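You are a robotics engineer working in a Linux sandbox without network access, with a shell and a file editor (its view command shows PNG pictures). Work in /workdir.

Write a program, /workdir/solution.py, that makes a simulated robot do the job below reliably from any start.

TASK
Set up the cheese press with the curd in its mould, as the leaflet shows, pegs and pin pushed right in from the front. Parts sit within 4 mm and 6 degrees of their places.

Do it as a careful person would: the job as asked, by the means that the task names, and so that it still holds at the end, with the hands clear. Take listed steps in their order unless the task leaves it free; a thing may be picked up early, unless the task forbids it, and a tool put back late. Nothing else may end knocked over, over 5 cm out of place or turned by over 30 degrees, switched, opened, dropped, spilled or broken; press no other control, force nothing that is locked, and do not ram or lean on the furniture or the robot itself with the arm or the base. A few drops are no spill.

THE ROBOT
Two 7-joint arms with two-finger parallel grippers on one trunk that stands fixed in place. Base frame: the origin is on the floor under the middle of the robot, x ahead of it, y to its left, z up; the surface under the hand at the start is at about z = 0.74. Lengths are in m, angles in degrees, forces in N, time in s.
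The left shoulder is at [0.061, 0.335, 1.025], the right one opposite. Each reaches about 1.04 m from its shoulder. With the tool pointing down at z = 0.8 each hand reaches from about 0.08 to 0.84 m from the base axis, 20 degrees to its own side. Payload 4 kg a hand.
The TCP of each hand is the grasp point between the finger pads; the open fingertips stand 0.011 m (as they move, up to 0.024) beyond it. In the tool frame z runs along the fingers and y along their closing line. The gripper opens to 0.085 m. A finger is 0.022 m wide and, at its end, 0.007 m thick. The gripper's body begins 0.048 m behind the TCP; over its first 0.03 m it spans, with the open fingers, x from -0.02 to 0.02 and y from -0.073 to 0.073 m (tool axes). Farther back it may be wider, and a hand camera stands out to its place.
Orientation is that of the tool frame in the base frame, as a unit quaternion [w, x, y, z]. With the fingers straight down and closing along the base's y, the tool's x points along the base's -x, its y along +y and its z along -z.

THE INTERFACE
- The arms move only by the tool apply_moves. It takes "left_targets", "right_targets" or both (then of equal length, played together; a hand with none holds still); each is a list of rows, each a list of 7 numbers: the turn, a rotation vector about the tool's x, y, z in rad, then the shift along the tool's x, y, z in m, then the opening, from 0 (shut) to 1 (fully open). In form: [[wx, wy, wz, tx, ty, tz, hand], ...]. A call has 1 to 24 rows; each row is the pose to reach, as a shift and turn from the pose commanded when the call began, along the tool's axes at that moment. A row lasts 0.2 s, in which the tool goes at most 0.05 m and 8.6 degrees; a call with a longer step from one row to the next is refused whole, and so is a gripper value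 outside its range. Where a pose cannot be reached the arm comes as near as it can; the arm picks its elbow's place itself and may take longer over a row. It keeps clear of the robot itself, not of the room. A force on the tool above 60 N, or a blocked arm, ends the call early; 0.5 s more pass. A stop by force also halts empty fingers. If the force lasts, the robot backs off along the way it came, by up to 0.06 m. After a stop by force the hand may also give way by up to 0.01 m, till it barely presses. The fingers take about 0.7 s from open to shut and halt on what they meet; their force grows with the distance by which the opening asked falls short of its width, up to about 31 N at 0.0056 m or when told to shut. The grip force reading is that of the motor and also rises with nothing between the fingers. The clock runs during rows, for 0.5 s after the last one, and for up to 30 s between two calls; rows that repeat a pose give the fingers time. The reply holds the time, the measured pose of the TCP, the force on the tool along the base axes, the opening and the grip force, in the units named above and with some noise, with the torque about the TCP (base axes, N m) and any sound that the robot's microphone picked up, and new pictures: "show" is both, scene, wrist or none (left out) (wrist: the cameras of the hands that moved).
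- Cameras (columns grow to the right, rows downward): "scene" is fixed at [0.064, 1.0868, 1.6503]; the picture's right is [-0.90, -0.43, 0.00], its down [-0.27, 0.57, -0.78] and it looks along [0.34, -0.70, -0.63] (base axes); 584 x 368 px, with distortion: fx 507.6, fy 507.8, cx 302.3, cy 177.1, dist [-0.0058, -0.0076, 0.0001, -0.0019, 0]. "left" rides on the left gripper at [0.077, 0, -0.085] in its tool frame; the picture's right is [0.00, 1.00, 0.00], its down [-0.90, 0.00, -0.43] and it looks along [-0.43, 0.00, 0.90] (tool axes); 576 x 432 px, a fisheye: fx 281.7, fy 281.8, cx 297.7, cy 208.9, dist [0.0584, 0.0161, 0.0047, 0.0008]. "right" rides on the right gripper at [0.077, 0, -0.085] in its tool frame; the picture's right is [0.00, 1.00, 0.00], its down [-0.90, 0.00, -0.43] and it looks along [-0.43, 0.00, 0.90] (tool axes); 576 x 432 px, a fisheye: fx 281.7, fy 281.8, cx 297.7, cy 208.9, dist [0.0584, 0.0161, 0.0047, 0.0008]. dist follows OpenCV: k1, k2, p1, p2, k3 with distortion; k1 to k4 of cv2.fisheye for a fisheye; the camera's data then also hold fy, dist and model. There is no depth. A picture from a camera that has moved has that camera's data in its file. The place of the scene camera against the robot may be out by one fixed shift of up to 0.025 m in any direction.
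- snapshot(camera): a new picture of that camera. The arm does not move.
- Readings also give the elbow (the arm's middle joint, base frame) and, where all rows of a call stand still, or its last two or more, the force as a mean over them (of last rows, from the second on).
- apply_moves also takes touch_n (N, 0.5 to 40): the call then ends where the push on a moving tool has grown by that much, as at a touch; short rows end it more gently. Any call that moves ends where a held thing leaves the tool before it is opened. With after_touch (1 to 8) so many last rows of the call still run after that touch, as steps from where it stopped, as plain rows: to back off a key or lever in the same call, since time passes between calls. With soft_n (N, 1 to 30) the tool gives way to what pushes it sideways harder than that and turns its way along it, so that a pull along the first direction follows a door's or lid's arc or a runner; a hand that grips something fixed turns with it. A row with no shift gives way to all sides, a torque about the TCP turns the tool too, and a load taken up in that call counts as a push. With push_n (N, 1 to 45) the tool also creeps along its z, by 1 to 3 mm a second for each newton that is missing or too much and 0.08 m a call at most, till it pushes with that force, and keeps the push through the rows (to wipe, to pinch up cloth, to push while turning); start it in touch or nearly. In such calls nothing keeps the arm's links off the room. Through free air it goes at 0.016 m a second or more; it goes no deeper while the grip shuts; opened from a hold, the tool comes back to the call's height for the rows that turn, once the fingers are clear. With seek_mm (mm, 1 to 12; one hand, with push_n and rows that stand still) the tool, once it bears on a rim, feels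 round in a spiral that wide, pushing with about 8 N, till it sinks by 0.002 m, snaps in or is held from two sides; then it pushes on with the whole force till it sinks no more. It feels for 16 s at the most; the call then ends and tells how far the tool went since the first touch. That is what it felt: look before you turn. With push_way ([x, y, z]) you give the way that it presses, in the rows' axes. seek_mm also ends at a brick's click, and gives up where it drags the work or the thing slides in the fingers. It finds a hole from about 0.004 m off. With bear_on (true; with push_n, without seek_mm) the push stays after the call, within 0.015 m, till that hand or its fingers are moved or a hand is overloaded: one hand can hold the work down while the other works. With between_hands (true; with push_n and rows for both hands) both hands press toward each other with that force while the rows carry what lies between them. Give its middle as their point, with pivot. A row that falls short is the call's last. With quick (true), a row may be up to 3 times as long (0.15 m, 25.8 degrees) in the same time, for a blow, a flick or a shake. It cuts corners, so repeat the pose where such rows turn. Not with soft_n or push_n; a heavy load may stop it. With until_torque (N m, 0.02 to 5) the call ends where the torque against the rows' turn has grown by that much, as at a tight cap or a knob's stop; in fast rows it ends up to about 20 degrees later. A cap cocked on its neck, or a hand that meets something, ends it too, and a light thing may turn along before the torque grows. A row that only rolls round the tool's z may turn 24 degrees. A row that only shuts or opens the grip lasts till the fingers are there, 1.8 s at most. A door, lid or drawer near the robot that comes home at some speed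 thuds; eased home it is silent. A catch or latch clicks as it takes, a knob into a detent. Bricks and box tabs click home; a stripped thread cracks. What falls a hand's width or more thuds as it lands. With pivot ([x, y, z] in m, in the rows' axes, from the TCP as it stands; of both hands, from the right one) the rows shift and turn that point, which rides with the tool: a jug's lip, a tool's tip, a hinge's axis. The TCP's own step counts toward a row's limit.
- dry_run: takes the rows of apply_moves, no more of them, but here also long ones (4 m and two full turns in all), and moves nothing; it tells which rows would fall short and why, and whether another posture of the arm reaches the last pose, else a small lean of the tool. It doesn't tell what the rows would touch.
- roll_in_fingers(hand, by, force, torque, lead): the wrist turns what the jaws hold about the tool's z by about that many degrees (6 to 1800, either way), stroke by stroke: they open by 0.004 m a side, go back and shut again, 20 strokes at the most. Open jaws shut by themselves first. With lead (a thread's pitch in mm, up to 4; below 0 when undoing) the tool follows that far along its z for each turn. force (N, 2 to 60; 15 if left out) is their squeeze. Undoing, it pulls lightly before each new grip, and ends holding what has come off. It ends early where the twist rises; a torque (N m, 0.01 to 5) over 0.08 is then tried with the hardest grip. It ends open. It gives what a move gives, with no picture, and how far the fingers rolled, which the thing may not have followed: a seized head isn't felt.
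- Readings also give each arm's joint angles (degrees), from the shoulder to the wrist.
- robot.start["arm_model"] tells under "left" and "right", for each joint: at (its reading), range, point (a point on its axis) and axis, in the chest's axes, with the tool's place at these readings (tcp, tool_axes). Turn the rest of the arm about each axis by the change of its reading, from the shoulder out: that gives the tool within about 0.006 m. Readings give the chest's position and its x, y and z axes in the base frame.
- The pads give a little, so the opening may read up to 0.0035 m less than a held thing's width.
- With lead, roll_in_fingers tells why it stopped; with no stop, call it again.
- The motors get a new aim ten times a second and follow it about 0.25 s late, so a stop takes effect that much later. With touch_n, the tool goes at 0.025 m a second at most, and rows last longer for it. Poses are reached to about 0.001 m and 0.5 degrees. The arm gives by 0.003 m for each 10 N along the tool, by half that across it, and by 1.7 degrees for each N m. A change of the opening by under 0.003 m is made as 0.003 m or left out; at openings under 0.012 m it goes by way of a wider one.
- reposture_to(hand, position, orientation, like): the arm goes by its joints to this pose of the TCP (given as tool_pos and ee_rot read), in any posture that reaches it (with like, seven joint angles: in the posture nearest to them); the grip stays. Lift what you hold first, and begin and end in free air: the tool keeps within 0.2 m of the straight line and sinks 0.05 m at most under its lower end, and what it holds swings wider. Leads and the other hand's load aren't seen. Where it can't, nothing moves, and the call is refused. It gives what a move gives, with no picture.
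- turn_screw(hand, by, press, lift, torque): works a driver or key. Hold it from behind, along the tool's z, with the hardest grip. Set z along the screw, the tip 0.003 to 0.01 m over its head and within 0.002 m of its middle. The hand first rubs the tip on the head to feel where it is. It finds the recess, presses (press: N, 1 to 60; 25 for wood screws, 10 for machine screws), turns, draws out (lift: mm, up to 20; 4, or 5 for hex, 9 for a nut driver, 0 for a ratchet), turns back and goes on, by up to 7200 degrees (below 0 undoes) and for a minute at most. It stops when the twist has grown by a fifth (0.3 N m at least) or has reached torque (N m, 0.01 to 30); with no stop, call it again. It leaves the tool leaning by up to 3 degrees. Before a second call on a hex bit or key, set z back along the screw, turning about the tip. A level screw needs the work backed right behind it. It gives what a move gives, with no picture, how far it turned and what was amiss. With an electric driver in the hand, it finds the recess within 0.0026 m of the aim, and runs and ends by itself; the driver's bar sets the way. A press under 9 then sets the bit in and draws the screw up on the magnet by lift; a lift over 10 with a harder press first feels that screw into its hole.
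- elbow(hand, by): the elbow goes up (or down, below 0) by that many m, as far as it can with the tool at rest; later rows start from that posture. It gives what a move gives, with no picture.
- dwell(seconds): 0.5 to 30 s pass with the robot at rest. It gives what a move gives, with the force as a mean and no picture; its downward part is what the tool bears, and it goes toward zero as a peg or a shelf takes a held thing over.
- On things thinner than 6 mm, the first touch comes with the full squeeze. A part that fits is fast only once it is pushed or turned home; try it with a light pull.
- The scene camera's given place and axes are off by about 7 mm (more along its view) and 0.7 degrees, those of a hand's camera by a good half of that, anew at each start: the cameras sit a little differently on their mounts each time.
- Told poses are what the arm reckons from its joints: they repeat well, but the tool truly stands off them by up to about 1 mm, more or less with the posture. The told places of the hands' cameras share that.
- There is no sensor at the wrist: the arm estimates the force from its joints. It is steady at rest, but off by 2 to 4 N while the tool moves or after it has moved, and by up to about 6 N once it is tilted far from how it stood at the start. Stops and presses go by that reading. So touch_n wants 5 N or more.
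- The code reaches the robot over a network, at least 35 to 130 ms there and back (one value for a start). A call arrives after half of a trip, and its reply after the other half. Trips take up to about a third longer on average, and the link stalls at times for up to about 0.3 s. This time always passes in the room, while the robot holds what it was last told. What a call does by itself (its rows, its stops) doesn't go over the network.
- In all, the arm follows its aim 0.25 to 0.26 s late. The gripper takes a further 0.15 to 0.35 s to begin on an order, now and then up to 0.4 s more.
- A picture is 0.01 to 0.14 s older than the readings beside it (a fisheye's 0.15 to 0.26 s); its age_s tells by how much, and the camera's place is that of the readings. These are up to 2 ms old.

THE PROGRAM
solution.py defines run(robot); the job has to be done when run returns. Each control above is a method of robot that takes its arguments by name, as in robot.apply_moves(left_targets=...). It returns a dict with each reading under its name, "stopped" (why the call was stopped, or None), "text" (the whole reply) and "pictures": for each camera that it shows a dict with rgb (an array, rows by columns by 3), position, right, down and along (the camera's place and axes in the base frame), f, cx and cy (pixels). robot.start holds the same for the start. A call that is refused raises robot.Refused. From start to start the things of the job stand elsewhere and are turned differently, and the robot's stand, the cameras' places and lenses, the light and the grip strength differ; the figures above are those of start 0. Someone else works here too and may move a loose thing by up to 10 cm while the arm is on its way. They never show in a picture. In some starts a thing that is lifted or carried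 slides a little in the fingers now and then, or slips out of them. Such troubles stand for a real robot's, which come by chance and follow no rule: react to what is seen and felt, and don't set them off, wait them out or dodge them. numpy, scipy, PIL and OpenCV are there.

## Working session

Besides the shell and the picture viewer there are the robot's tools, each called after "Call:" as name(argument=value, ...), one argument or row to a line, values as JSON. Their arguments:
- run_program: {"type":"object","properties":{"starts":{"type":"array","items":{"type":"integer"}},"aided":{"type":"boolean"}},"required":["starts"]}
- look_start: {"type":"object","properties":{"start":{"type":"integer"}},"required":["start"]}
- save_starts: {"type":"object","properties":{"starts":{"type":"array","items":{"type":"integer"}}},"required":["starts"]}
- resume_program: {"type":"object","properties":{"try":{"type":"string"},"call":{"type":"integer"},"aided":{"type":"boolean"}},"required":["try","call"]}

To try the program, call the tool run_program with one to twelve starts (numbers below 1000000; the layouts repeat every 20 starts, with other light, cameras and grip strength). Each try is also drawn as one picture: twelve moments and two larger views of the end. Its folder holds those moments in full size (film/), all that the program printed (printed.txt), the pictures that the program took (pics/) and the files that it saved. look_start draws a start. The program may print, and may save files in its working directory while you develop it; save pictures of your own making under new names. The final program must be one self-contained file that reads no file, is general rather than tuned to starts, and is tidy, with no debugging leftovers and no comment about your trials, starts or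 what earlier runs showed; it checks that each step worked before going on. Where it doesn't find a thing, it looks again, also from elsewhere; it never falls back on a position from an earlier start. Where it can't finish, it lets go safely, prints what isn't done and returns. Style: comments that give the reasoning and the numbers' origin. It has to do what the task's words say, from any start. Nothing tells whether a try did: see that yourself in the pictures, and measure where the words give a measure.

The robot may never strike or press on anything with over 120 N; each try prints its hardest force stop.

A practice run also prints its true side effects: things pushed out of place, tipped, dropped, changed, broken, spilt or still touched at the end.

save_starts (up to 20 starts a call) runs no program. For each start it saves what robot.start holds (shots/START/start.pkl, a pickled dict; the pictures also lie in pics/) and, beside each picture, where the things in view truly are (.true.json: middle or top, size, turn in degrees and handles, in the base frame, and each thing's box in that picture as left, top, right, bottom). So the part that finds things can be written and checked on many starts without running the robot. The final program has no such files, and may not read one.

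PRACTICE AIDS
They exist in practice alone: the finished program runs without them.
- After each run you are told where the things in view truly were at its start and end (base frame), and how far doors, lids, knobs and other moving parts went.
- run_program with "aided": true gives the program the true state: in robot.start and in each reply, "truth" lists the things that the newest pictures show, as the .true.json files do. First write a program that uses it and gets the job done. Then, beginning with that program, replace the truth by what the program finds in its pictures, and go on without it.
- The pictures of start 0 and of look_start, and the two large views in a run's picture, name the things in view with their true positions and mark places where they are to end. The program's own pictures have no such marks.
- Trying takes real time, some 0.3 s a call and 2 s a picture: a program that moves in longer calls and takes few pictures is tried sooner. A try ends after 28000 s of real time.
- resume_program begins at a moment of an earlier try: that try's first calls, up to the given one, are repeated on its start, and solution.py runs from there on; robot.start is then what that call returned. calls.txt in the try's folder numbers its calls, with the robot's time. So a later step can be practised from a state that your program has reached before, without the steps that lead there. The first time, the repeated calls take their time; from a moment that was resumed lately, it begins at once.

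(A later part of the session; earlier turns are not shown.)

```bash
cd /workdir && cat src/h_skill.py src/i_run.py
```

```text
# ---------------------------------------------------------------- keeping track of things

class Watcher(Bench):
    """Keeps the believed poses up to date from each new picture."""

    def place_of(self, kind):
        return Place(kind, next(b for k, b in self.things.items() if k.name == kind.on), kind.seat)

    def track(self, views, body):
        """Brings the pose of a loose thing up to date; False if it is no longer about there."""
        others, before = self.bodies(body), body.T
        if refit(views, body, on_table(body, 2, 2, 0.7), on_table(body, 8, 10), others) > SURE:
            return True
        body.T = before
        found = find(views, body.kind, [b for b in others if body not in b.chain()],
                     around(carry(before, body.shape.middle), 0.14))
        if found:
            body.T = found.T
        return bool(found)

    def look(self, arm):
        """Takes a picture, and follows up on anything near that somebody has moved."""
        view = arm.look()
        for body in self.bodies(self.things.get(LEAFLET)):
            if (not body.parent and length(carry(view.pose_of(body), body.shape.middle)) < 0.2 + body.shape.radius
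                    and view.shown(body, self.bodies()) > 0.5 and support([view], body, self.bodies(body)) < 0.25):
                self.track([view], body)
        return view

    def refit_press(self, views, on):
        """Refits the frame, and the part on it that takes the next one, as these pictures show them."""
        frame = self.things[FRAME]
        frame.T = shift(*frame.T[:2, 3], TABLE_Z) @ turn("z", heading(frame.T[:3, 0]))
        refit(views, frame, spread(1, 1, 0.7, 0.03, 0.03, 0.08), spread(6, 6, 0, 0, 0, 3), self.bodies(frame))
        if on is not frame:
            doubt = spread(*on.kind.play[:5], 0 if on.kind.round else on.kind.play[5])
            # Until it is pinned, the lever is nearly balanced and easily pushed out of place.
            refit(views, on, doubt, spread(12, 1, 10, 0, 4, 1) if on.kind is LEVER else None, self.bodies(on))

    def check_hold(self, arm, view, hidden=False):
        """Finds how the part sits in the fingers now. A part that is partly `hidden` may match poorly."""
        body, others = arm.held, self.bodies(arm.held)

        def attempt(span, doubt):
            body.T = arm.hold
            if span is not None:
                lock_on([view], body, spread_in(np.eye(4), body.T, span), others)
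            fit([(view, body)], {body: spread_in(np.eye(4), body.T, doubt)}, others, (4, 3, 2, 2))
            return support([view], body, others), body.T

        # One picture tells little about depth, so the simplest story that fits it is believed:
        # the part has stayed, or has slid along the fingers, or has moved anyhow between the pads.
        score, T = attempt(None, spread(0.5, 0.2, 0.5, 1, 0.7, 1))
        for enough, gain, span, doubt in ((0.75, 0.1, spread(0, 0, 13), spread(0.5, 0.2, 1.5, 1, 0.7, 1)),
                                          (0.25, 0.25, spread(10, 0, 10, 0, 15, 0), spread(2, 0.2, 2, 1, 2, 1))):
            if score < enough:
                found = attempt(span, doubt)
                if found[0] > max(score + gain, SURE if hidden else 0.3):
                    score, T = found
                    arm.hold = T
        body.T = T
        if score < 0.3 and arm.width < arm.opening + 1:    # nothing to see, and nothing that halts the fingers
            self.things.pop(body.kind)
            self.last_seen, arm.held = carry(body.world, body.shape.middle), None
            raise Trouble(f"the {body.kind.name} has slipped out of the fingers")
        if score < 0.2 and not hidden:
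            raise Trouble(f"the {body.kind.name} has shifted in the fingers")

    def check_push(self, arm, view):
        """Finds by how much a hard push has shoved the held part back between the pads."""
        body, others, found = arm.held, self.bodies(arm.held), []
        for back in range(0, 16, 2):
            body.T = arm.hold @ at(-back)
            found.append(refit([view], body, spread(0.5, 0.5, 0.5, 0, 1, 1), None, others))
        back = 2 * np.argmax(found) if max(found) > max(found[0] + 0.1, 0.35) else 0
        arm.hold = body.T = arm.hold @ at(-back)
        return back * MM

    def seen_at(self, views, body, place):
        """Whether the pictures show a part at or near its place; it then has the pose that they show."""
        body.T, body.parent, others = place.T, place.on, self.bodies(body)
        if not place.on:
            return self.track(views, body)
        self.refit_press(views, place.on)
        if body.kind.backing:                          # it may stand out by any amount
            body.T = place.T @ at(-14)
            lock_on(views, body, spread(16, 0.5, 0.5), others)
        if body.kind is CURD:                          # it has no sharp edges, and no room to sit askew
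            return paint(views, body, others, TAN) > 0.3
        if body.kind is PAN:                           # so flat that only a free fit shows an edge that is on the cleats
            fit([(view, body) for view in views], {body: spread(*[2.5] * 6)}, others, (8, 7, 6, 5, 4))
        about = np.where(abs(place.own_way) * (body.kind.round or body.kind.alike is SQUARE), 0, 1)
        return (refit(views, body, spread(1, 1, 1, *about), spread(5, 5, 5, *5 * about), others) > 0.35
                and paint(views, body, others) > 0.08)

    def is_home(self, kind, share=0.63):
        """Whether a part was last seen in its seat, within a share of the 4 mm and 6 degrees allowed.
        Standing high counts more: it means that the part is perched on something."""
        body = self.things.get(kind)
        if not body or not body.parent or not body.parent.kind:
            return False
        offset = carry(body.T, body.shape.middle) - carry(kind.seat, body.shape.middle)
        return (max(length(offset), (body.T - kind.seat)[2, 3] + 0.8 * MM) < 4 * MM * share
                and min(gap(body.T, kind.seat @ s)[1] for s in kind.alike) < 6 * share)

    def locate(self, views, kind, area):
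        """A part as these pictures show it: any way up on the table or the frame's base, or in its seat."""
        body, frame = Body(kind.shape, kind=kind), self.things[FRAME]
        found = (find(views, kind, self.bodies(), area, kind.rests),
                 find(views, kind, [Body(UPRIGHTS, frame.T), *self.bodies(frame)], around(frame.T[:3, 3], 0.17),
                      [at(z=BASE_Z) @ rest for rest in kind.rests]),
                 self.seen_at(views, body, self.place_of(kind)) and body)
        return max(filter(None, found), key=lambda b: support(views, b, self.bodies()), default=None)

    def search(self, kind):
        """Looks for a part that isn't where it should be: near where it was last seen, in its seat,
        then all over the table. A match counts once it has stood up to a close look."""
        self.things.pop(kind, None)
        below, seat, views = np.r_[self.last_seen[:2], TABLE_Z], self.place_of(kind).world[:3, 3], []
        for look, area in ((lambda: self.look_at(below, FAR), around(below, 0.2)),
                           (lambda: self.look_at(seat), around(seat, 0.25)),
                           (lambda: self.look_round(STATIONS), TABLE_AREA),
                           (lambda: self.look_round(SECOND_STATIONS), TABLE_AREA)):
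            views += look()
            body = self.locate(views, kind, area)
            if body:
                middle = carry(body.world, body.shape.middle)
                close = self.look_at(middle)
                views, body = views + close, close and self.locate(close, kind, around(middle, 0.1))
            if body:
                self.things[kind] = body
                return
        raise Trouble(f"the {kind.name} is nowhere to be seen")


# ---------------------------------------------------------------- taking and putting

TOUCH = 7.0            # N: the force reading wanders by up to 4 N while the arm moves
PUSH = 19.0            # N: a push ends within 5 N of this; at 25 N the press slides even when held down
CAUGHT = 4 * MM        # a peg that is this deep in its tight hole stays there when let go
NUDGES = (0, 0), (0, 1.2), (0, -1.2), (1.2, 0), (-1.2, 0)      # mm across the way in, tried when a part sticks


class Fitter(Watcher):
    """Takes parts and puts them in place, looking before and after each move that matters."""

    def hover(self, arm, body, grasp):
        """Brings the open hand above a part, wherever that is by now; returns the grasp's pose on it."""
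        for _ in range(4):
            _, k = easiest_pick(arm, self.room_for(arm, body), body, grasp)
            if k is None:
                raise NoWay(f"the {arm.side} hand can't get at the {body.kind.name}")
            in_part = body.kind.alike[k] @ grasp.T
            T = body.world @ in_part
            self.travel(arm, moved(T, UP * hover_height(body, T)))
            view = self.look(arm)
            if body.parent:
                self.refit_press([view], body)
            elif not self.track([view], body):
                self.last_seen = self.things.pop(body.kind).T[:3, 3]
                raise Trouble(f"the {body.kind.name} is no longer where it was")
            if gap(T, body.world @ in_part)[0] < 0.008:
                return in_part, view
        raise Trouble(f"the {body.kind.name} doesn't stay in one place")

    def take(self, arm, body, grasp):
        """Grips a part and lifts it; one that sits askew in the press is drawn out the way it went in."""
        self.park(self.other(arm))
        if arm.twisted:
            self.park(arm)
        arm.set_fingers(grasp.opening)
        in_part, view = self.hover(arm, body, grasp)
        T = body.world @ in_part
        above = moved(T, UP * hover_height(body, T))
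        seat = body.parent and self.place_of(body.kind)
        arm.move(above)
        try:
            stopped = arm.move(T, 0.004, touch_n=TOUCH)
            views, others = [view, arm.look()], self.bodies(body)
            fit([(v, body) for v in views], {body: on_table(body, 1.5, 1.5, 0.7)}, others, (3, 2, 2))
            if stopped:
                arm.setbacks.append(above)
            if stopped or support(views[1:], body, others) < 0.3:
                raise Trouble(f"the fingers didn't get round the {body.kind.name}")
            arm.move(body.world @ in_part)
            self.grip(arm, body, grasp, in_part)
            if seat:
                arm.withdraw(-seat.way, moved(T, -seat.way * seat.standoff))
        finally:
            arm.withdraw(UP, above)
        self.check_hold(arm, arm.look())

    def grip(self, arm, body, grasp, in_part):
        if body.kind is CURD:
            # It pushes back by about 0.65 N for each mm under 50.5, and by less once it has settled. 1 N carries
            # its 75 g and leaves no dent. The fingers make no steps under 3 mm, so each try starts wider.
            for opening in (48.5, 47.5, 47.5):
                arm.set_fingers(56)
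                arm.set_fingers(opening)
                first = arm.squeeze
                arm.set_fingers(opening)
                if first + arm.squeeze > 2.6 and arm.squeeze > 0.5:
                    break
            body.shape = curd_shape(arm.width)
        else:
            # 8 mm short gives about 20 N. What has to be pushed in needs the quarter more that shutting gives.
            arm.set_fingers(0 if body.kind.binds else grasp.width - 8)
            if not -5 < arm.width - grasp.width < 3:
                width = arm.width
                arm.set_fingers(grasp.opening)
                raise Trouble(f"the fingers closed to {width:.0f} mm on the {body.kind.name}")
        # The pads centre and square the part; along them it stays where it was.
        error = twist(inv(body.world @ in_part) @ arm.hand.T) * (1, 0, 1, 0, 1, 0)
        body.T, body.parent = inv(grasp.T @ untwist(error)), arm.hand
        arm.held, arm.hold, arm.grasp = body, body.T, grasp

    def sight(self, arm, place, hidden=False):
        """One picture of both the held part and its place, so that the camera's own errors cancel."""
        view = self.look(arm)
        self.check_hold(arm, view, hidden)
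        if place.on:
            self.refit_press([view], place.on)
            if place.kind is PIN and not self.is_home(LEVER):
                raise Trouble("the lever has left its place")

    def bring(self, arm, place):
        """Carries the held part to where its way in begins; returns the place, turned to suit the hand."""
        body = arm.held
        for _ in range(4):
            _, k = easiest_put(arm, self.room_for(arm), place, inv(body.T), arm.grasp.width)
            if k is None:
                raise NoWay(f"the {arm.side} hand can't bring the {body.kind.name} to its place")
            turned = Place(body.kind, place.on, place.T @ body.kind.alike[k])
            self.travel(arm, turned.tool(body, turned.standoff))
            self.sight(arm, turned)
            if gap(arm.aim, turned.tool(body, turned.standoff))[0] < 0.01:
                return turned
        raise Trouble(f"the {body.kind.name} can't be lined up")

    def line_up(self, arm, place, aside):
        """Brings the held part to the mouth of its way in, by sight."""
        body = arm.held
        arm.withdraw(-place.way, place.tool(body, place.travel))
        for _ in range(3 if place.on else 0):
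            arm.move(place.tool(body, place.travel))
            self.sight(arm, place)
            if gap(arm.aim, place.tool(body, place.travel))[0] < 1.2 * MM:
                break
        arm.move(moved(place.tool(body, place.travel), aside))

    def slide_in(self, arm, place, aside):
        """Slides a part that fits loosely into its place; returns whether it got there."""
        body = arm.held
        self.line_up(arm, place, aside)
        for _ in range(2):                             # a second time if the part has slid back on the way
            end = place.drop(inv(body.T), arm.grasp.width) or -place.push
            stopped = arm.move(moved(place.tool(body, end), aside), 0.002, touch_n=TOUCH)
            self.sight(arm, place, hidden=True)
            short = place.short(body) - max(end, 0)
            if stopped or short < 2 * MM:
                break
        # After a touch the hand gives way by about 1.5 mm; a part that sits on a rim is 5 mm short or more.
        return short < 4 * MM

    def stroke(self, arm, place, aside):
        """Pushes the held part on by 10 mm, or home, as far as it will go; then takes the load off it."""
        body, before = arm.held, place.short(arm.held)
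        end, sliding = before - 10 * MM if before > 15 * MM else -0.5 * MM, 12
        # Across first, since under load it wouldn't shift. Then the aim runs ahead of the hand,
        # which gives by 0.4 to 0.7 mm a newton.
        for lead in (0, *np.arange(6, 32, 2) * MM):
            arm.move(moved(place.tool(body, before - lead), aside), 0.002)
            push, short = -arm.force @ place.way, place.short(body)
            if short > 3 * MM:
                sliding = max(push, 10)
            if short < end or push > min(sliding + 3, PUSH):       # near home, more force means that it is there
                break
        arm.move(moved(place.tool(body, place.short(body)), aside))

    def push_in(self, arm, place, aside):
        """Pushes a peg or the pin in as far as it goes; returns whether it is deep enough to stay."""
        body, binds = arm.held, arm.held.kind.binds * MM
        if place.short(body) > binds:                  # once its tip has caught, it is nudged where it is
            self.line_up(arm, place, aside)
            arm.move(moved(place.tool(body, binds), aside), 0.002, touch_n=TOUCH)
        resting, gain, slid = place.on.T, np.inf, 0
        while gain > 1.5 * MM and slid < 4 * MM and place.short(body) > 1.5 * MM:
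            if body.kind is PIN:                       # from the fork's hole on, it takes the fork to the post's
                place.on.T = PINNED
            before = place.short(body)
            self.stroke(arm, place, aside)
            # Only a look tells whether the part went in, or slid in the fingers, or took the press along.
            view = arm.look()
            self.refit_press([view], place.on)
            slid += self.check_push(arm, view)
            gain = before - place.short(body)
            if before > binds - 8 * MM and length(inv(place.world)[1:3] @ body.world[:, 3]) > 4 * MM:
                raise Trouble(f"the {body.kind.name} has missed its hole")
        if place.short(body) > binds:
            place.on.T = resting
        if slid >= 4 * MM and place.short(body) > binds - CAUGHT:
            raise Trouble(f"the {body.kind.name} slides in the fingers instead of going in")
        return slid >= 4 * MM or place.short(body) < binds - 2 * CAUGHT

    def bear_down(self, helper, T, way):
        """Presses on the frame's base at the pose T, against a push along `way`; returns whether that holds."""
        for force in (45, 35):                         # far out, the arm counts as blocked under the full force
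            idle = helper.force
            helper.move(T, 0.004, touch_n=TOUCH)
            # As the arm gives, it shoves the press sideways by 10 to 25 N. That is turned against the push.
            for give in (0, 0.35 * MM, 0.35 * MM):
                shove = (helper.force - idle) * (1, 1, 0)
                aim = moved(helper.aim, give * (shove - way * np.clip(shove @ way, 8, 14)))
                if helper.follow([aim] * 8, push_n=force, push_way=(-UP @ T[:3, :3]).tolist(), bear_on=True):
                    break
            if helper.force[2] > 25:
                return True
            helper.lift_off()
        return False

    @contextmanager
    def press_held_down(self, arm, place):
        """Pegs and pin take 5 to 17 N, and the press tips over at 6 N. So meanwhile the other hand
        bears on its base with shut fingers."""
        helper, home = self.other(arm), place.tool(arm.held, 0)
        helper.set_fingers(0)
        for _, T in holding_poses(helper, self.room(arm.held), place, arm, home, spare=6):
            with suppress(Trouble):
                self.travel(helper, moved(T, UP * 0.03))
                if arm.robot_agrees(between(arm.aim, home)) and self.bear_down(helper, T, place.way):
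                    break
        else:
            arm.setbacks.append(arm.aim)
            raise NoWay(f"the {helper.side} hand can't hold the press down")
        try:
            yield
        finally:
            helper.lift_off()
        self.park(helper)

    def put(self, arm, place):
        """Puts the held part in its place, lets go and looks where it really is."""
        body, place = arm.held, self.bring(arm, place)
        outside, tight = place.tool(body, place.standoff), place.on and body.kind.binds
        insert = self.push_in if tight else self.slide_in
        with self.press_held_down(arm, place) if tight else nullcontext():
            try:
                fitted = any(insert(arm, place, place.across(nudge)) for nudge in (NUDGES if place.on else NUDGES[:1]))
                # A tight part that has caught is left there, to be squeezed home.
                if not fitted and not (tight and place.short(body) < body.kind.binds * MM - CAUGHT):
                    arm.setbacks.append(outside)
                    raise Trouble(f"the {body.kind.name} doesn't go in")
                arm.set_fingers(release_opening(arm.grasp.width))
                body.shape, body.T, body.parent, arm.held = body.kind.shape, place.T, place.on, None
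            finally:
                arm.withdraw(-place.way, outside)
        self.confirm(arm, body, place)

    def confirm(self, arm, body, place):
        """Looks where a part has come to rest, and from two more sides if that isn't as expected,
        or if it is the pan, on which all else stands."""
        views = [arm.look()]
        if not self.seen_at(views, body, place) or place.on and (body.kind is PAN or not self.is_home(body.kind)):
            if not self.seen_at(views + self.look_at(place.world[:3, 3]), body, place):
                self.last_seen = self.things.pop(body.kind).world[:3, 3]
                raise Trouble(f"the {body.kind.name} isn't where it was put")

    def squeeze_home(self, body):
        """For a peg or pin that still stands out: the fingers span its head and the back of the press,
        and squeeze."""
        kind, seat = body.kind, self.place_of(body.kind)
        width = kind.span - (inv(seat.T) @ body.T)[0, 3] / MM
        # First squarely, until its tip meets the back pad; then beside the tip.
        stages = (0, np.ptp(kind.shape.corners[:, 0]) / MM), (ASIDE, kind.span)
        _, arm, lean, flip = easiest_clamp(seat, width, self.room(body), self.arms)
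        if not arm:
            raise NoWay(f"no hand can span the {kind.name}")
        self.park(self.other(arm))
        arm.set_fingers(width + 12)
        T = seat.world @ clamp(kind, width, lean, flip, 0)
        self.travel(arm, moved(T, -0.05 * T[:3, 2]))
        self.refit_press([self.look(arm)], seat.on)
        try:
            for aside, least in stages:
                if arm.move(seat.world @ clamp(kind, width, lean, flip, aside), 0.004, touch_n=TOUCH):
                    raise Trouble(f"the fingers didn't get round the {kind.name}")
                # The fingers close on their middle, so the hand follows by half of each step.
                gain = np.inf
                while gain > 0.7 and width > least - 2:
                    arm.opening = width - 10
                    arm.follow([seat.world @ clamp(kind, max(width - 4, least), lean, flip, aside)] * 5)
                    gain, width = width - arm.width, arm.width
                arm.set_fingers(width + 12)
                self.refit_press([arm.look()], seat.on)
        finally:
            arm.withdraw(-T[:3, 2], moved(T, -0.05 * T[:3, 2]))
        self.confirm(arm, body, seat)

    def set_down(self, arm):
        """Frees a hand by laying its part on the table."""
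        self.park(self.other(arm))
        body, room = arm.held, self.room_for(arm)
        self.check_hold(arm, arm.look(), hidden=True)
        _, place = cheapest(
            sorted(table_places(body, room), key=lambda option: option[0]),
            lambda place, limit: easiest_put(arm, room, place, inv(body.T), arm.grasp.width, limit)[0])
        if not place:
            raise NoWay(f"there is no room to lay the {body.kind.name} down")
        self.put(arm, place)

    def advance(self, kind):
        """One move that brings a part nearer to its seat, or into it."""
        for arm in self.arms:
            if arm.held:
                self.set_down(arm)
        if kind not in self.things:
            return self.search(kind)
        if kind is PIN and not self.things[PIN].parent and not self.is_home(LEVER):
            return self.advance(LEVER)
        body = self.things[kind]
        if body.parent and kind.backing:
            return self.squeeze_home(body)
        arm, grasp, place = next_move(body, self.place_of(kind), self.room(body), self.arms)
        self.take(arm, body, grasp)
        self.put(arm, place)

    def fit_part(self, kind):
        for arm in self.arms:
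            arm.setbacks.clear()
        # A part that won't go any nearer is left once it is within the tolerance.
        for share in (0.63,) * 3 + (0.9,) * 9:
            try:
                self.advance(kind)
            except Trouble as trouble:
                print(f"Trying again: {trouble}.")
            if self.is_home(kind, share):
                return
        raise Trouble(f"the {kind.name} couldn't be fitted")

    def stand_clear(self):
        """Lays down what a hand still holds, and takes both hands away."""
        for arm in self.arms * 3:
            with suppress(Trouble):
                if arm.held:
                    self.set_down(arm)
                self.park(arm)


def run(robot):
    fitter = Fitter(robot)
    try:
        fitter.survey()
        for kind in STEPS:
            fitter.fit_part(kind)
    except Trouble as trouble:
        print(f"Stopping: {trouble}.")
    fitter.stand_clear()
    undone = [kind.name for kind in STEPS if not fitter.is_home(kind, 1)]
    print(f"Not fitted: {', '.join(undone)}." if undone else "The press is set up.")
```

```bash
cd /workdir && cat src/f_bench.py src/d_find.py src/e_arm.py
```

```text
# ---------------------------------------------------------------- keeping clear

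TIGHT, ROOMY = 6 * MM, 20 * MM                 # the least gap allowed, and the gap kept when passing
ROBOT_X = 0.15                                 # the arms' columns and the mast end about here


class Room:
    """What a moving hand could run into, as a cloud of points."""

    def __init__(self, clouds):
        self.points = np.vstack([np.zeros((0, 3)), *clouds])

    def with_hand(self, T, opening):
        return Room([self.points, *(carry(T, shape.skin) for shape in hand_shapes(round(opening)))])

    def gap(self, shape, T, table=True):
        corners = carry(T, shape.corners)
        low, high = corners.min(axis=0), corners.max(axis=0)
        near = self.points[within(self.points, low - ROOMY, high + ROOMY)]
        least = shape.distances(carry(inv(T), near), ROOMY).min(initial=ROOMY)
        return min(least, max(low[2] - TABLE_Z, 0)) if table else least

    @cached_property
    def spots(self):
        """Spots (x, y) in the middle of the table, the roomiest first and a hand's width apart."""
        grid = np.array(list(itertools.product(np.arange(0.36, 0.67, 0.03), np.arange(-0.42, 0.43, 0.03))))
        space, kept = cKDTree(self.points[:, :2]).query(grid)[0], []
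        for k in np.argsort(-space):
            if space[k] > 0.04 and all(length(grid[k] - spot) > 0.085 for spot in kept):
                kept.append(grid[k])
        return kept

    def round_hand(self, T, opening, held=None):
        """The gap round a hand. Fingertips and the held part are known exactly, so they count 5 mm more."""
        tips, rest = hand_shapes(round(opening))
        gaps = [self.gap(tips, T, table=False) + 5 * MM, self.gap(rest, T)]
        if held:
            gaps += [self.gap(held.shape, T @ held.T) + 5 * MM,
                     carry(T @ held.T, held.shape.corners)[:, 0].min() - ROBOT_X]
        return min(gaps)


def routes(arm, A, B):
    """Paths from A to B: up, across and down, turning either way round. The low and direct ones
    come first, then those that bulge out toward the middle of the arm's space, or anywhere."""
    def raised(T, height):
        T = moved(T, UP * max(height - T[2, 3], 0))
        inward = unit((arm.shoulder - T[:3, 3] + WRIST_TO_TCP * T[:3, 2]) * (1, 1, 0))
        return moved(T, 1.2 * inward * max(arm.posture(T)[0] - 0.725, 0))    # draw in where the arm is too short

    chance, middle = np.random.default_rng(0), np.array([0.45, 0.25 * arm.sign, 1.15])
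    heights = np.arange(min(A[2, 3], B[2, 3]), 1.2, 0.025)
    plans = [(h, h, middle, share) for share in (0, 0.6) for h in heights]
    plans += [(*chance.choice(heights, 2), middle + chance.uniform(-1, 1, 3) * (0.2, 0.3, 0.15), 1) for _ in range(150)]
    step = 0.03 if arm.held else 0.04
    for up, down, via, share in plans:
        A2, B2 = raised(A, up), raised(B, down)
        aside = share * (via - (A2 + B2)[:3, 3] / 2)
        for laps in (0, 1, -1):
            across = between(A2, B2, laps, step / (1 + share), least=int(length(aside) * 160))
            across = [moved(T, aside * np.sin(np.pi * (k + 1) / len(across))) for k, T in enumerate(across)]
            # The arm lags behind its aim; a repeated pose keeps it from cutting the corner.
            yield between(A, A2, 0, step) + [A2] + across + [B2] + between(B2, B, 0, step)


def viewpoint(target, distance, yaw, tilt):
    """The tool pose that shows `target` in the upper part of the picture, clear of the fingers."""
    T = turn("z", yaw) @ turn("y", tilt) @ DOWN
    sight = T @ MOUNT @ turn("x", 12)
    return moved(T, np.asarray(target) - sight[:3, 3] - distance * sight[:3, 2])


# ---------------------------------------------------------------- the workplace

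# Large and distinct things are sought first; what is found is masked out for the rest.
SEARCH_ORDER = [FRAME, LEAFLET, LEVER, BAR, LINER, CUP, FOLLOWER, CURD, SAUCER, MOULD, LARGE, PAN,
                PLUNGER, SMALL, PIN, *PEGS]
# Spots (x, y), with the hand's yaw and tilt, that cover the left half of the table; mirrored for the right.
STATIONS = (0.40, 0.44, 70, 10), (0.52, 0.08, 90, 22), (0.66, 0.2, 180, 25), (0.54, 0.3, 270, 2)
SECOND_STATIONS = (0.33, 0.15, 40, 5), (0.62, 0.48, 150, 20), (0.36, 0.35, 220, 10), (0.6, 0.0, 300, -5)
NEAR, FAR = (0.24, 0.32), (0.42, 0.36)         # distances for a look at one part, and at its surroundings


class Bench:
    """The two arms, and where everything is believed to be."""

    def __init__(self, robot):
        self.arms = [Arm(robot, side) for side in HANDS]
        self.things = {}
        self.last_seen = np.array([0.5, 0, TABLE_Z])    # where a missing part is sought first
        self.first_views = [View(robot.start["pictures"][arm.side], arm) for arm in self.arms]

    def other(self, arm):
        return self.arms[arm is self.arms[0]]

    def bodies(self, *but):
        return [b for b in self.things.values() if b not in but]

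    def room(self, *but):
        return Room([carry(b.world, b.shape.skin) for b in self.bodies(*but)])

    def room_for(self, arm, *but):
        """Everything in the way of an arm, the other hand included."""
        other = self.other(arm)
        return self.room(arm.held, *but).with_hand(other.hand.T, other.width)

    def travel(self, arm, goal):
        """Moves through free air by the first route that is in reach and clear of everything."""
        room, start = self.room_for(arm), arm.aim
        opening = max(arm.width, arm.opening)
        floor = min(TIGHT, *(room.round_hand(T, opening, arm.held) for T in (start, goal))) - 0.5 * MM

        def clear(T):
            # Straight above either end a narrow gap will do; further out it has to be wide.
            away = min(length((T - end)[:2, 3]) + gap(T, end)[1] * 1.5 * MM for end in (start, goal))
            return room.round_hand(T, opening, arm.held) >= min(floor + 0.3 * away, ROOMY)

        usable = (poses for poses in routes(arm, start, goal) if arm.can_follow(poses) and all(map(clear, poses)))
        for poses in itertools.islice(usable, 8):
            if len(poses) < 8 or arm.robot_agrees(poses):
                stopped = arm.follow(poses)
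                if not stopped:
                    return
                if "left the tool" not in stopped:
                    arm.setbacks.append(goal)
                raise Trouble(f"the {arm.side} arm was stopped on its way: {stopped}")
        arm.setbacks.append(goal)
        raise NoWay(f"the {arm.side} arm has no clear way")

    def park(self, arm):
        if gap(arm.aim, arm.home)[0] > 0.01:
            self.travel(arm, arm.home)
        if arm.twisted and not arm.held:
            arm.unwind()

    def look_at(self, target, distances=NEAR):
        """Two pictures of a spot from different sides, taken by a free hand."""
        poses = np.array([viewpoint(target, distance, yaw, tilt) for distance in distances
                          for tilt in (0, 20) for yaw in range(0, 360, 30)])
        free = [arm for arm in self.arms if not arm.held]
        arm, views = min(free, key=lambda arm: arm.strain(poses).clip(0, 1).sum()), []
        self.park(self.other(arm))
        room, strains = self.room_for(arm), arm.strain(poses)
        for k in np.argsort(strains.round(1), kind="stable"):
            if (len(views) < 2 and strains[k] < 1 and all(gap(poses[k], view.tool)[1] > 70 for view in views)
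                    and room.round_hand(poses[k], OPEN) >= ROOMY):
                with suppress(NoWay):
                    self.travel(arm, poses[k])
                    views.append(arm.look())
        return views

    def look_round(self, stations):
        views = []
        for arm in self.arms[::-1]:
            self.park(self.other(arm))
            for x, y, yaw, tilt in stations:
                with suppress(NoWay):
                    self.travel(arm, viewpoint((x, y * arm.sign, TABLE_Z), 0.43, yaw * arm.sign, tilt))
                    views.append(arm.look())
        return views

    def calibrate(self, views):
        """Finds how the cameras really sit: by the open pads, which are fixed to the hand, and by
        the frame, which has to stay in one place as the hands turn round it."""
        frame, sightings = self.things.get(FRAME), []
        for arm in self.arms:
            own, pads = [v for v in views if v.hand is arm.hand], Body(PADS, parent=arm.hand)
            if not frame:
                arm.mount.T = MOUNT
                lock_on(own, pads, spread_in(MOUNT, np.eye(4), spread(13, 13, 20)))
                arm.mount.T, pads.T = inv(pads.T) @ MOUNT, np.eye(4)
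            sightings += [(v, b) for v in own for b in (pads, frame) if b]
        loose = {arm.mount: spread(4, 4, 6, 0.5, 0.5, 0.5) for arm in self.arms}
        priors = dict.fromkeys(loose, MOUNT)
        fit(sightings, {**loose, frame: on_table(frame, 10, 3, 0.3)} if frame else loose, priors=priors)

    def survey(self):
        """Finds everything on the table, looking again from elsewhere for what is missing."""
        for arm in self.arms:
            arm.unwind()
        views = self.first_views + self.look_round(STATIONS)
        self.calibrate(views)
        for stations in (SECOND_STATIONS, STATIONS, None):
            for kind in SEARCH_ORDER:
                body = kind not in self.things and find(views, kind, self.bodies())
                if body:
                    self.things[kind] = body
                    if kind is FRAME:
                        self.calibrate(views)
            missing = [kind.name for kind in SEARCH_ORDER if kind not in self.things and kind is not SAUCER]
            if not missing or not stations:
                break
            print("Looking again for:", ", ".join(missing))
            views = views[-8:] + self.look_round(stations)
        if FRAME not in self.things:
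            raise Trouble("the frame is nowhere to be seen")


# ---------------------------------------------------------------- finding things on the table

TABLE_AREA = np.array([(0.14, -0.78), (1.0, 0.78)])    # corners (x, y) of the area that is searched
SURE = 0.4             # edge support: a true match has 0.5 to 0.9, a chance one stays under 0.35


def around(point, reach):
    """The area within `reach` of a point."""
    return np.array([point[:2] - reach, point[:2] + reach])


def guesses(views, kind, rest, others, area, count):
    """Likely poses of a part that lies on the table in a given way.

    The pictures' likeness to its colour is mapped onto level planes, and the part's slices
    at these heights are matched against the maps at every turn."""
    skin = carry(rest, kind.shape.skin)
    middle = np.r_[(skin[:, :2].min(axis=0) + skin[:, :2].max(axis=0)) / 2, 0]
    skin = skin - middle
    cell = np.clip(np.ptp(skin[:, :2], axis=0).min() / 8, 2 * MM, 5 * MM)
    xs, ys = np.meshgrid(*[np.arange(low, high, cell) for low, high in area.T], indexing="ij")
    masks = [cv2.resize(view.open_rays(others).astype(np.float32).reshape(-1, view.rgb.shape[1] // COARSE),
                        view.rgb.shape[1::-1]) for view in views]
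    images = [np.dstack([view.likeness(kind.colour) * mask, mask]) for view, mask in zip(views, masks)]
    levels = (skin[:, 2] + MM) // (36 * MM)
    slices = [skin[levels == level] for level in np.unique(levels)]
    maps = []
    for points in slices:
        plane = np.dstack([xs, ys, np.full(xs.shape, TABLE_Z + points[:, 2].mean())])
        total = sum(cv2.remap(image, view.project(np.float32(carry(view.pose_of(None), plane))), None,
                              cv2.INTER_LINEAR) for view, image in zip(views, images))
        maps.append(total[..., 0] / (total[..., 1] + 0.2))

    half = int(length(skin[:, :2]).max() / cell) + 6
    bins = (np.arange(-half, half + 2) - 0.5) * cell
    peaks = []
    for yaw in [0] if kind.stands(rest) else range(*kind.yaws, 5 if half > 25 else 10):
        score = 0
        for k, (points, likeness) in enumerate(zip(slices, maps)):
            kernel = np.histogram2d(*carry(turn("z", yaw), points)[:, :2].T, bins)[0].astype(np.float32) / len(skin)
            if k == 0:                                 # round its foot, the colour has to end
                solid = cv2.dilate((kernel > 0).astype(np.float32), np.ones((3, 3)))
                ring = cv2.dilate(solid, np.ones((7, 7))) - solid
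                kernel -= 0.7 * kernel.sum() * ring / ring.sum()
            score = score + cv2.filter2D(likeness, -1, kernel, borderType=cv2.BORDER_CONSTANT)
        tops = np.flatnonzero((score == cv2.dilate(score, np.ones((7, 7)))) & (score > 0.04))
        peaks += [(score.flat[i], xs.flat[i], ys.flat[i], yaw) for i in tops[np.argsort(-score.flat[tops])[:count]]]
    kept = []
    for score, x, y, yaw in sorted(peaks, reverse=True):
        if all(np.hypot(x - a, y - b) > 5 * cell or abs((yaw - c + 180) % 360 - 180) > 25 for _, a, b, c in kept):
            kept.append((score, x, y, yaw))
            if len(kept) == count:
                break
    return [shift(x, y, TABLE_Z) @ turn("z", yaw) @ shift(*-middle) @ rest
            for score, x, y, yaw in kept if score > 0.4 * kept[0][0]]


def paint(views, body, others, colour=None):
    """The share of a body's visible surface that has its own colour, or the one given."""
    skin, values = body.shape.skin[::len(body.shape.skin) // 200 + 1], [np.zeros(3)]
    for view in views:
        points = carry(view.pose_of(body), skin)
        u, v = view.project(points[view.unhidden(points, [body, *others])]).round().astype(int).T
        values.append(view.likeness(colour or body.kind.colour, (v, u)))
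    return np.concatenate(values).mean()


def clashes(body, others):
    """Whether a good part of a body lies inside another one, as when one peg is found twice."""
    skin = carry(body.world, body.shape.skin)
    return any((b.shape.distances(carry(inv(b.world), skin), 2 * MM) < MM).mean() > 0.4 for b in others)


def on_table(body, slide, turning, lift=0.0):
    """The spread of a thing that rests on the table (mm, degrees, mm)."""
    turning = 0 if body.kind.stands(body.world) else turning
    return spread_in(np.eye(4), body.world, spread(slide, slide, lift, 0, 0, turning))


def seeing(views, body, others):
    """The nearest few pictures that show a fair part of a body."""
    views = [v for v in views if v.shown(body, others) > 0.3]
    return sorted(views, key=lambda v: length(carry(v.pose_of(body), body.shape.middle)))[:5]


def find(views, kind, others, area=TABLE_AREA, rests=None):
    """The part as a body lying on the table, or None if nothing in the pictures matches it well."""
    best, best_score, size = None, 0, kind.shape.radius / MM
    for rest in rests or kind.rests[:1]:
        for T in guesses(views, kind, rest, others, area, 3 if kind.round else 6):
            body = Body(kind.shape, T, None, kind)
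            seen = seeing(views, body, others)
            lock_on(seen, body, on_table(body, 7 + size / 12, min(25, 1200 / size)), others)
            lift = 3 if kind is CURD else 0.5          # the curd may lie on the saucer
            fit([(v, body) for v in seen], {body: on_table(body, 3, 3, lift)}, others, (4, 3, 2, 2))
            edges, colour = support(seen, body, others), paint(seen, body, others)
            if edges > SURE and colour > 0.25 and edges * colour ** 0.3 > best_score and not clashes(body, others):
                best, best_score = body, edges * colour ** 0.3
    return best


# ---------------------------------------------------------------- moving

class Trouble(Exception):
    """A step didn't go as planned; the message says how."""


class NoWay(Trouble):
    """No way was found to make a move; nothing has moved."""


UPPER_ARM, FOREARM, WRIST_TO_TCP = 0.4208, 0.3143, 0.3095      # from the robot's arm model


def swing_and_yaw(T):
    """A tool orientation as its lean from straight down (rotation vector) and its yaw."""
    swing = unit(np.cross(-UP, T[:3, 2])) * np.radians(angle_between(-UP, T[:3, 2]))
    return swing, heading((spin(-swing) @ T)[:3, 1]) - 90


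def between(A, B, laps=0, step=0.04, turn_step=7.5, least=0):
    """Poses from A (left out) to B, in steps that one row may take. `laps` adds whole turns."""
    (swing_a, yaw_a), (swing_b, yaw_b) = swing_and_yaw(A), swing_and_yaw(B)
    yaw = (yaw_b - yaw_a + 180) % 360 - 180 + 360 * laps
    angle = abs(yaw) + np.degrees(length(swing_b - swing_a))
    n = int(max(gap(A, B)[0] / step, angle / turn_step, least)) + 1
    return [shift(*(A + s * (B - A))[:3, 3]) @ spin(swing_a + s * (swing_b - swing_a))
            @ turn("z", yaw_a + s * yaw) @ DOWN for s in np.arange(1, n + 1) / n]


class Arm:
    """One arm: its reach, its latest readings and the calls that move it."""

    def __init__(self, robot, side):
        self.robot, self.side = robot, side
        self.sign = 1 if side == "left" else -1
        self.shoulder = np.add(robot.start["chest position"], robot.start["arm_model"][side]["point"][1])
        self.hand, self.mount = Body(), Body(T=MOUNT)
        self.home = shift(0.36, 0.52 * self.sign, 1.12) @ turn("z", 180) @ DOWN    # above the table's near corner
        self.twin = np.vstack([self.bones(self.home), self.home[:3, 3]]) * (1, -1, 1)    # the other arm, at its home
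        self.setbacks = []                             # poses from which a step has just failed
        self.held = self.hold = self.grasp = None      # the part in the hand, its pose there, and the Grasp
        self.read(robot.start)
        self.aim, self.opening = self.hand.T, self.width

    def read(self, reply):
        w, x, y, z = reply[self.side + "_ee_rot"]
        self.hand.T = shift(*reply[self.side + "_tool_pos"]) @ spin(Rotation.from_quat([x, y, z, w]).as_rotvec())
        self.width = reply[self.side + "_grip_width"] / MM
        self.force, self.squeeze = np.array(reply[self.side + "_force"]), reply[self.side + "_grasp_force"]
        joints = reply[self.side + "_joint angles"]
        # With its second joint bent backward, the arm soon meets the end of its first one.
        self.twisted, self.last_joint = joints[1] < -3, self.sign * joints[6]
        self.reply = reply

    def joints(self, T):
        """For tool poses: where the elbow and the wrist are, with the elbow up."""
        wrist = T[..., :3, 3] - WRIST_TO_TCP * T[..., :3, 2]
        span, line = length(wrist - self.shoulder)[..., None], unit(wrist - self.shoulder)
        along = (UPPER_ARM ** 2 - FOREARM ** 2 + span ** 2) / (2 * span)
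        rise = np.sqrt(np.maximum(UPPER_ARM ** 2 - along ** 2, 0)) * unit(UP - line * line[..., 2:])
        return self.shoulder + along * line + rise, wrist

    def bones(self, T):
        """For tool poses: points along the arm's middle, from the shoulder to the palm."""
        elbow, wrist = self.joints(T)
        ends = 0 * elbow + self.shoulder, elbow, wrist, T[..., :3, 3] - 0.1 * T[..., :3, 2]
        return np.concatenate([np.linspace(a, b, 8, axis=-2) for a, b in zip(ends, ends[1:])], axis=-2)

    def posture(self, T):
        """For tool poses: the wrist's span from the shoulder, and its three angles."""
        x, y, z, _ = np.moveaxis(T[..., :3, :], -1, 0)
        elbow, wrist = self.joints(T)
        reach, hinge = wrist - self.shoulder, np.cross(wrist - elbow, z)
        roll = np.degrees(np.arctan2(-dot(hinge, x), -dot(hinge, y)))
        return length(reach), angle_between(np.cross(UP, reach), hinge), angle_between(wrist - elbow, z), roll

    def strain(self, T):
        """0 for a pose well inside the joints' ranges, 1 at the usable limit, more beyond."""
        span, sideways, bend, roll = self.posture(T)
        apart = length(self.bones(T)[..., 11::2, None, :] - self.twin[::2]).min(axis=(-1, -2))
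        # The limits: a span of 0.243 to 0.735 m, 117 degrees of bend, 175 of roll, 0.12 m between
        # the arms' middles. Near no bend the wrist is singular.
        return np.max([0 * span, (span - 0.64) / 0.086, (0.32 - span) / 0.06, (bend - 95) / 18, (30 - bend) / 20,
                       (sideways - 90) / 40, (abs(roll) - 140) / 29, (0.21 - apart) / 0.07], axis=0)

    def failures(self, poses):
        """For tool poses: how many setbacks there were at much the same pose."""
        return sum((length((poses - T)[:, :3, 3]) < 0.04) & (length((poses - T)[:, :3, :3]).max(axis=1) < 0.3)
                   for T in self.setbacks)

    def can_follow(self, poses):
        """Whether a path stays in reach, and the last joint never has to pass its end."""
        span, _, bend, roll = self.posture(np.array([self.aim, *poses]))
        roll = abs(np.degrees(np.unwrap(np.radians([self.last_joint, *roll]))))
        return (within(np.c_[span, bend][1:], (min(0.25, span[0]), 6), (max(0.731, span[0]), max(116, bend[0]))).all()
                and roll[2:].max() < max(176, roll[1] + 8) and roll[-1] < 176)

    def rows(self, poses):
        rows, last = [], np.zeros(3)
        for T in poses:
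            six = twist(inv(self.aim) @ T)
            # Past half a turn, the rotation vector has to keep growing instead of flipping over.
            last = min(six[3:], six[3:] - 2 * np.pi * unit(six[3:]), key=lambda v: length(v - last))
            rows.append([*map(float, last), *map(float, six[:3]), min(self.opening / OPEN, 1.0)])
        return rows

    def robot_agrees(self, poses):
        """Asks the robot, which also knows where its own body and its other arm are."""
        picked = [poses[int(k)] for k in np.unique(np.linspace(0, len(poses) - 1, 24).round())]
        try:
            return "fall short" not in self.robot.dry_run(**{self.side + "_targets": self.rows(picked)})["text"]
        except self.robot.Refused:
            return False

    def follow(self, poses, **options):
        """Runs through the poses; returns why the robot stopped, or None."""
        while poses:
            chunk, poses = poses[:22], poses[22:]
            try:
                self.read(self.robot.apply_moves(**{self.side + "_targets": self.rows(chunk)}, **options))
            except self.robot.Refused as refusal:
                raise Trouble(f"the robot refused a move ({refusal})") from None
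            stopped = self.reply["stopped"]
            distance, angle = gap(self.hand.T, chunk[-1])
            if not stopped and (distance > (12 + 0.8 * length(self.force)) * MM or angle > 4 + length(self.force) / 4):
                stopped = "the arm fell short"
            self.aim = self.hand.T if stopped else chunk[-1]
            if stopped:
                return stopped
        return None

    def move(self, T, step=0.02, **options):
        """Goes straight to a pose, `step` a row; returns whether the hand was stopped short of it."""
        stopped = self.follow(between(self.aim, T, step=step, turn_step=5), **options)
        if stopped and "left the tool" in stopped:     # the next look tells whether it really did
            stopped = self.follow(between(self.aim, T, step=step, turn_step=5), **options)
        return bool(stopped)

    def withdraw(self, direction, T):
        """Goes straight along `direction` until it is level with the pose T."""
        distance = (T - self.aim)[:3, 3] @ direction
        if distance > MM:
            self.move(moved(self.aim, direction * distance), 0.006)

    def lift_off(self):
        """Rises from what the hand bears on; up to 25 mm of this only take the load off."""
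        self.move(moved(self.aim, UP * 0.055), 0.006)
        self.aim = self.hand.T

    def unwind(self):
        """Goes home by the joints, into the posture that `posture` reckons with."""
        # On the way the hand may sink by 0.05 m; from this height it still clears the press.
        self.move(moved(self.aim, UP * max(1.1 - self.aim[2, 3], 0)))
        x, y, z, w = Rotation.from_matrix(self.home[:3, :3]).as_quat()
        with suppress(self.robot.Refused):
            self.read(self.robot.reposture_to(hand=self.side, position=self.home[:3, 3].tolist(),
                                              orientation=[w, x, y, z], like=[-20, 5, 10, 88, 0, 87, 34]))
        self.aim = self.hand.T

    def set_fingers(self, opening):
        self.opening = float(np.clip(opening, 0, OPEN))
        self.follow([self.aim] * 2)

    def look(self):
        """A picture, taken once the arm has settled: it is up to 0.26 s older than the readings."""
        self.follow([self.aim] * 3, show="wrist")
        view = View(self.reply["pictures"][self.side], self)
        self.aim = self.hand.T = view.tool           # later moves count from where the hand really is
        return view
```

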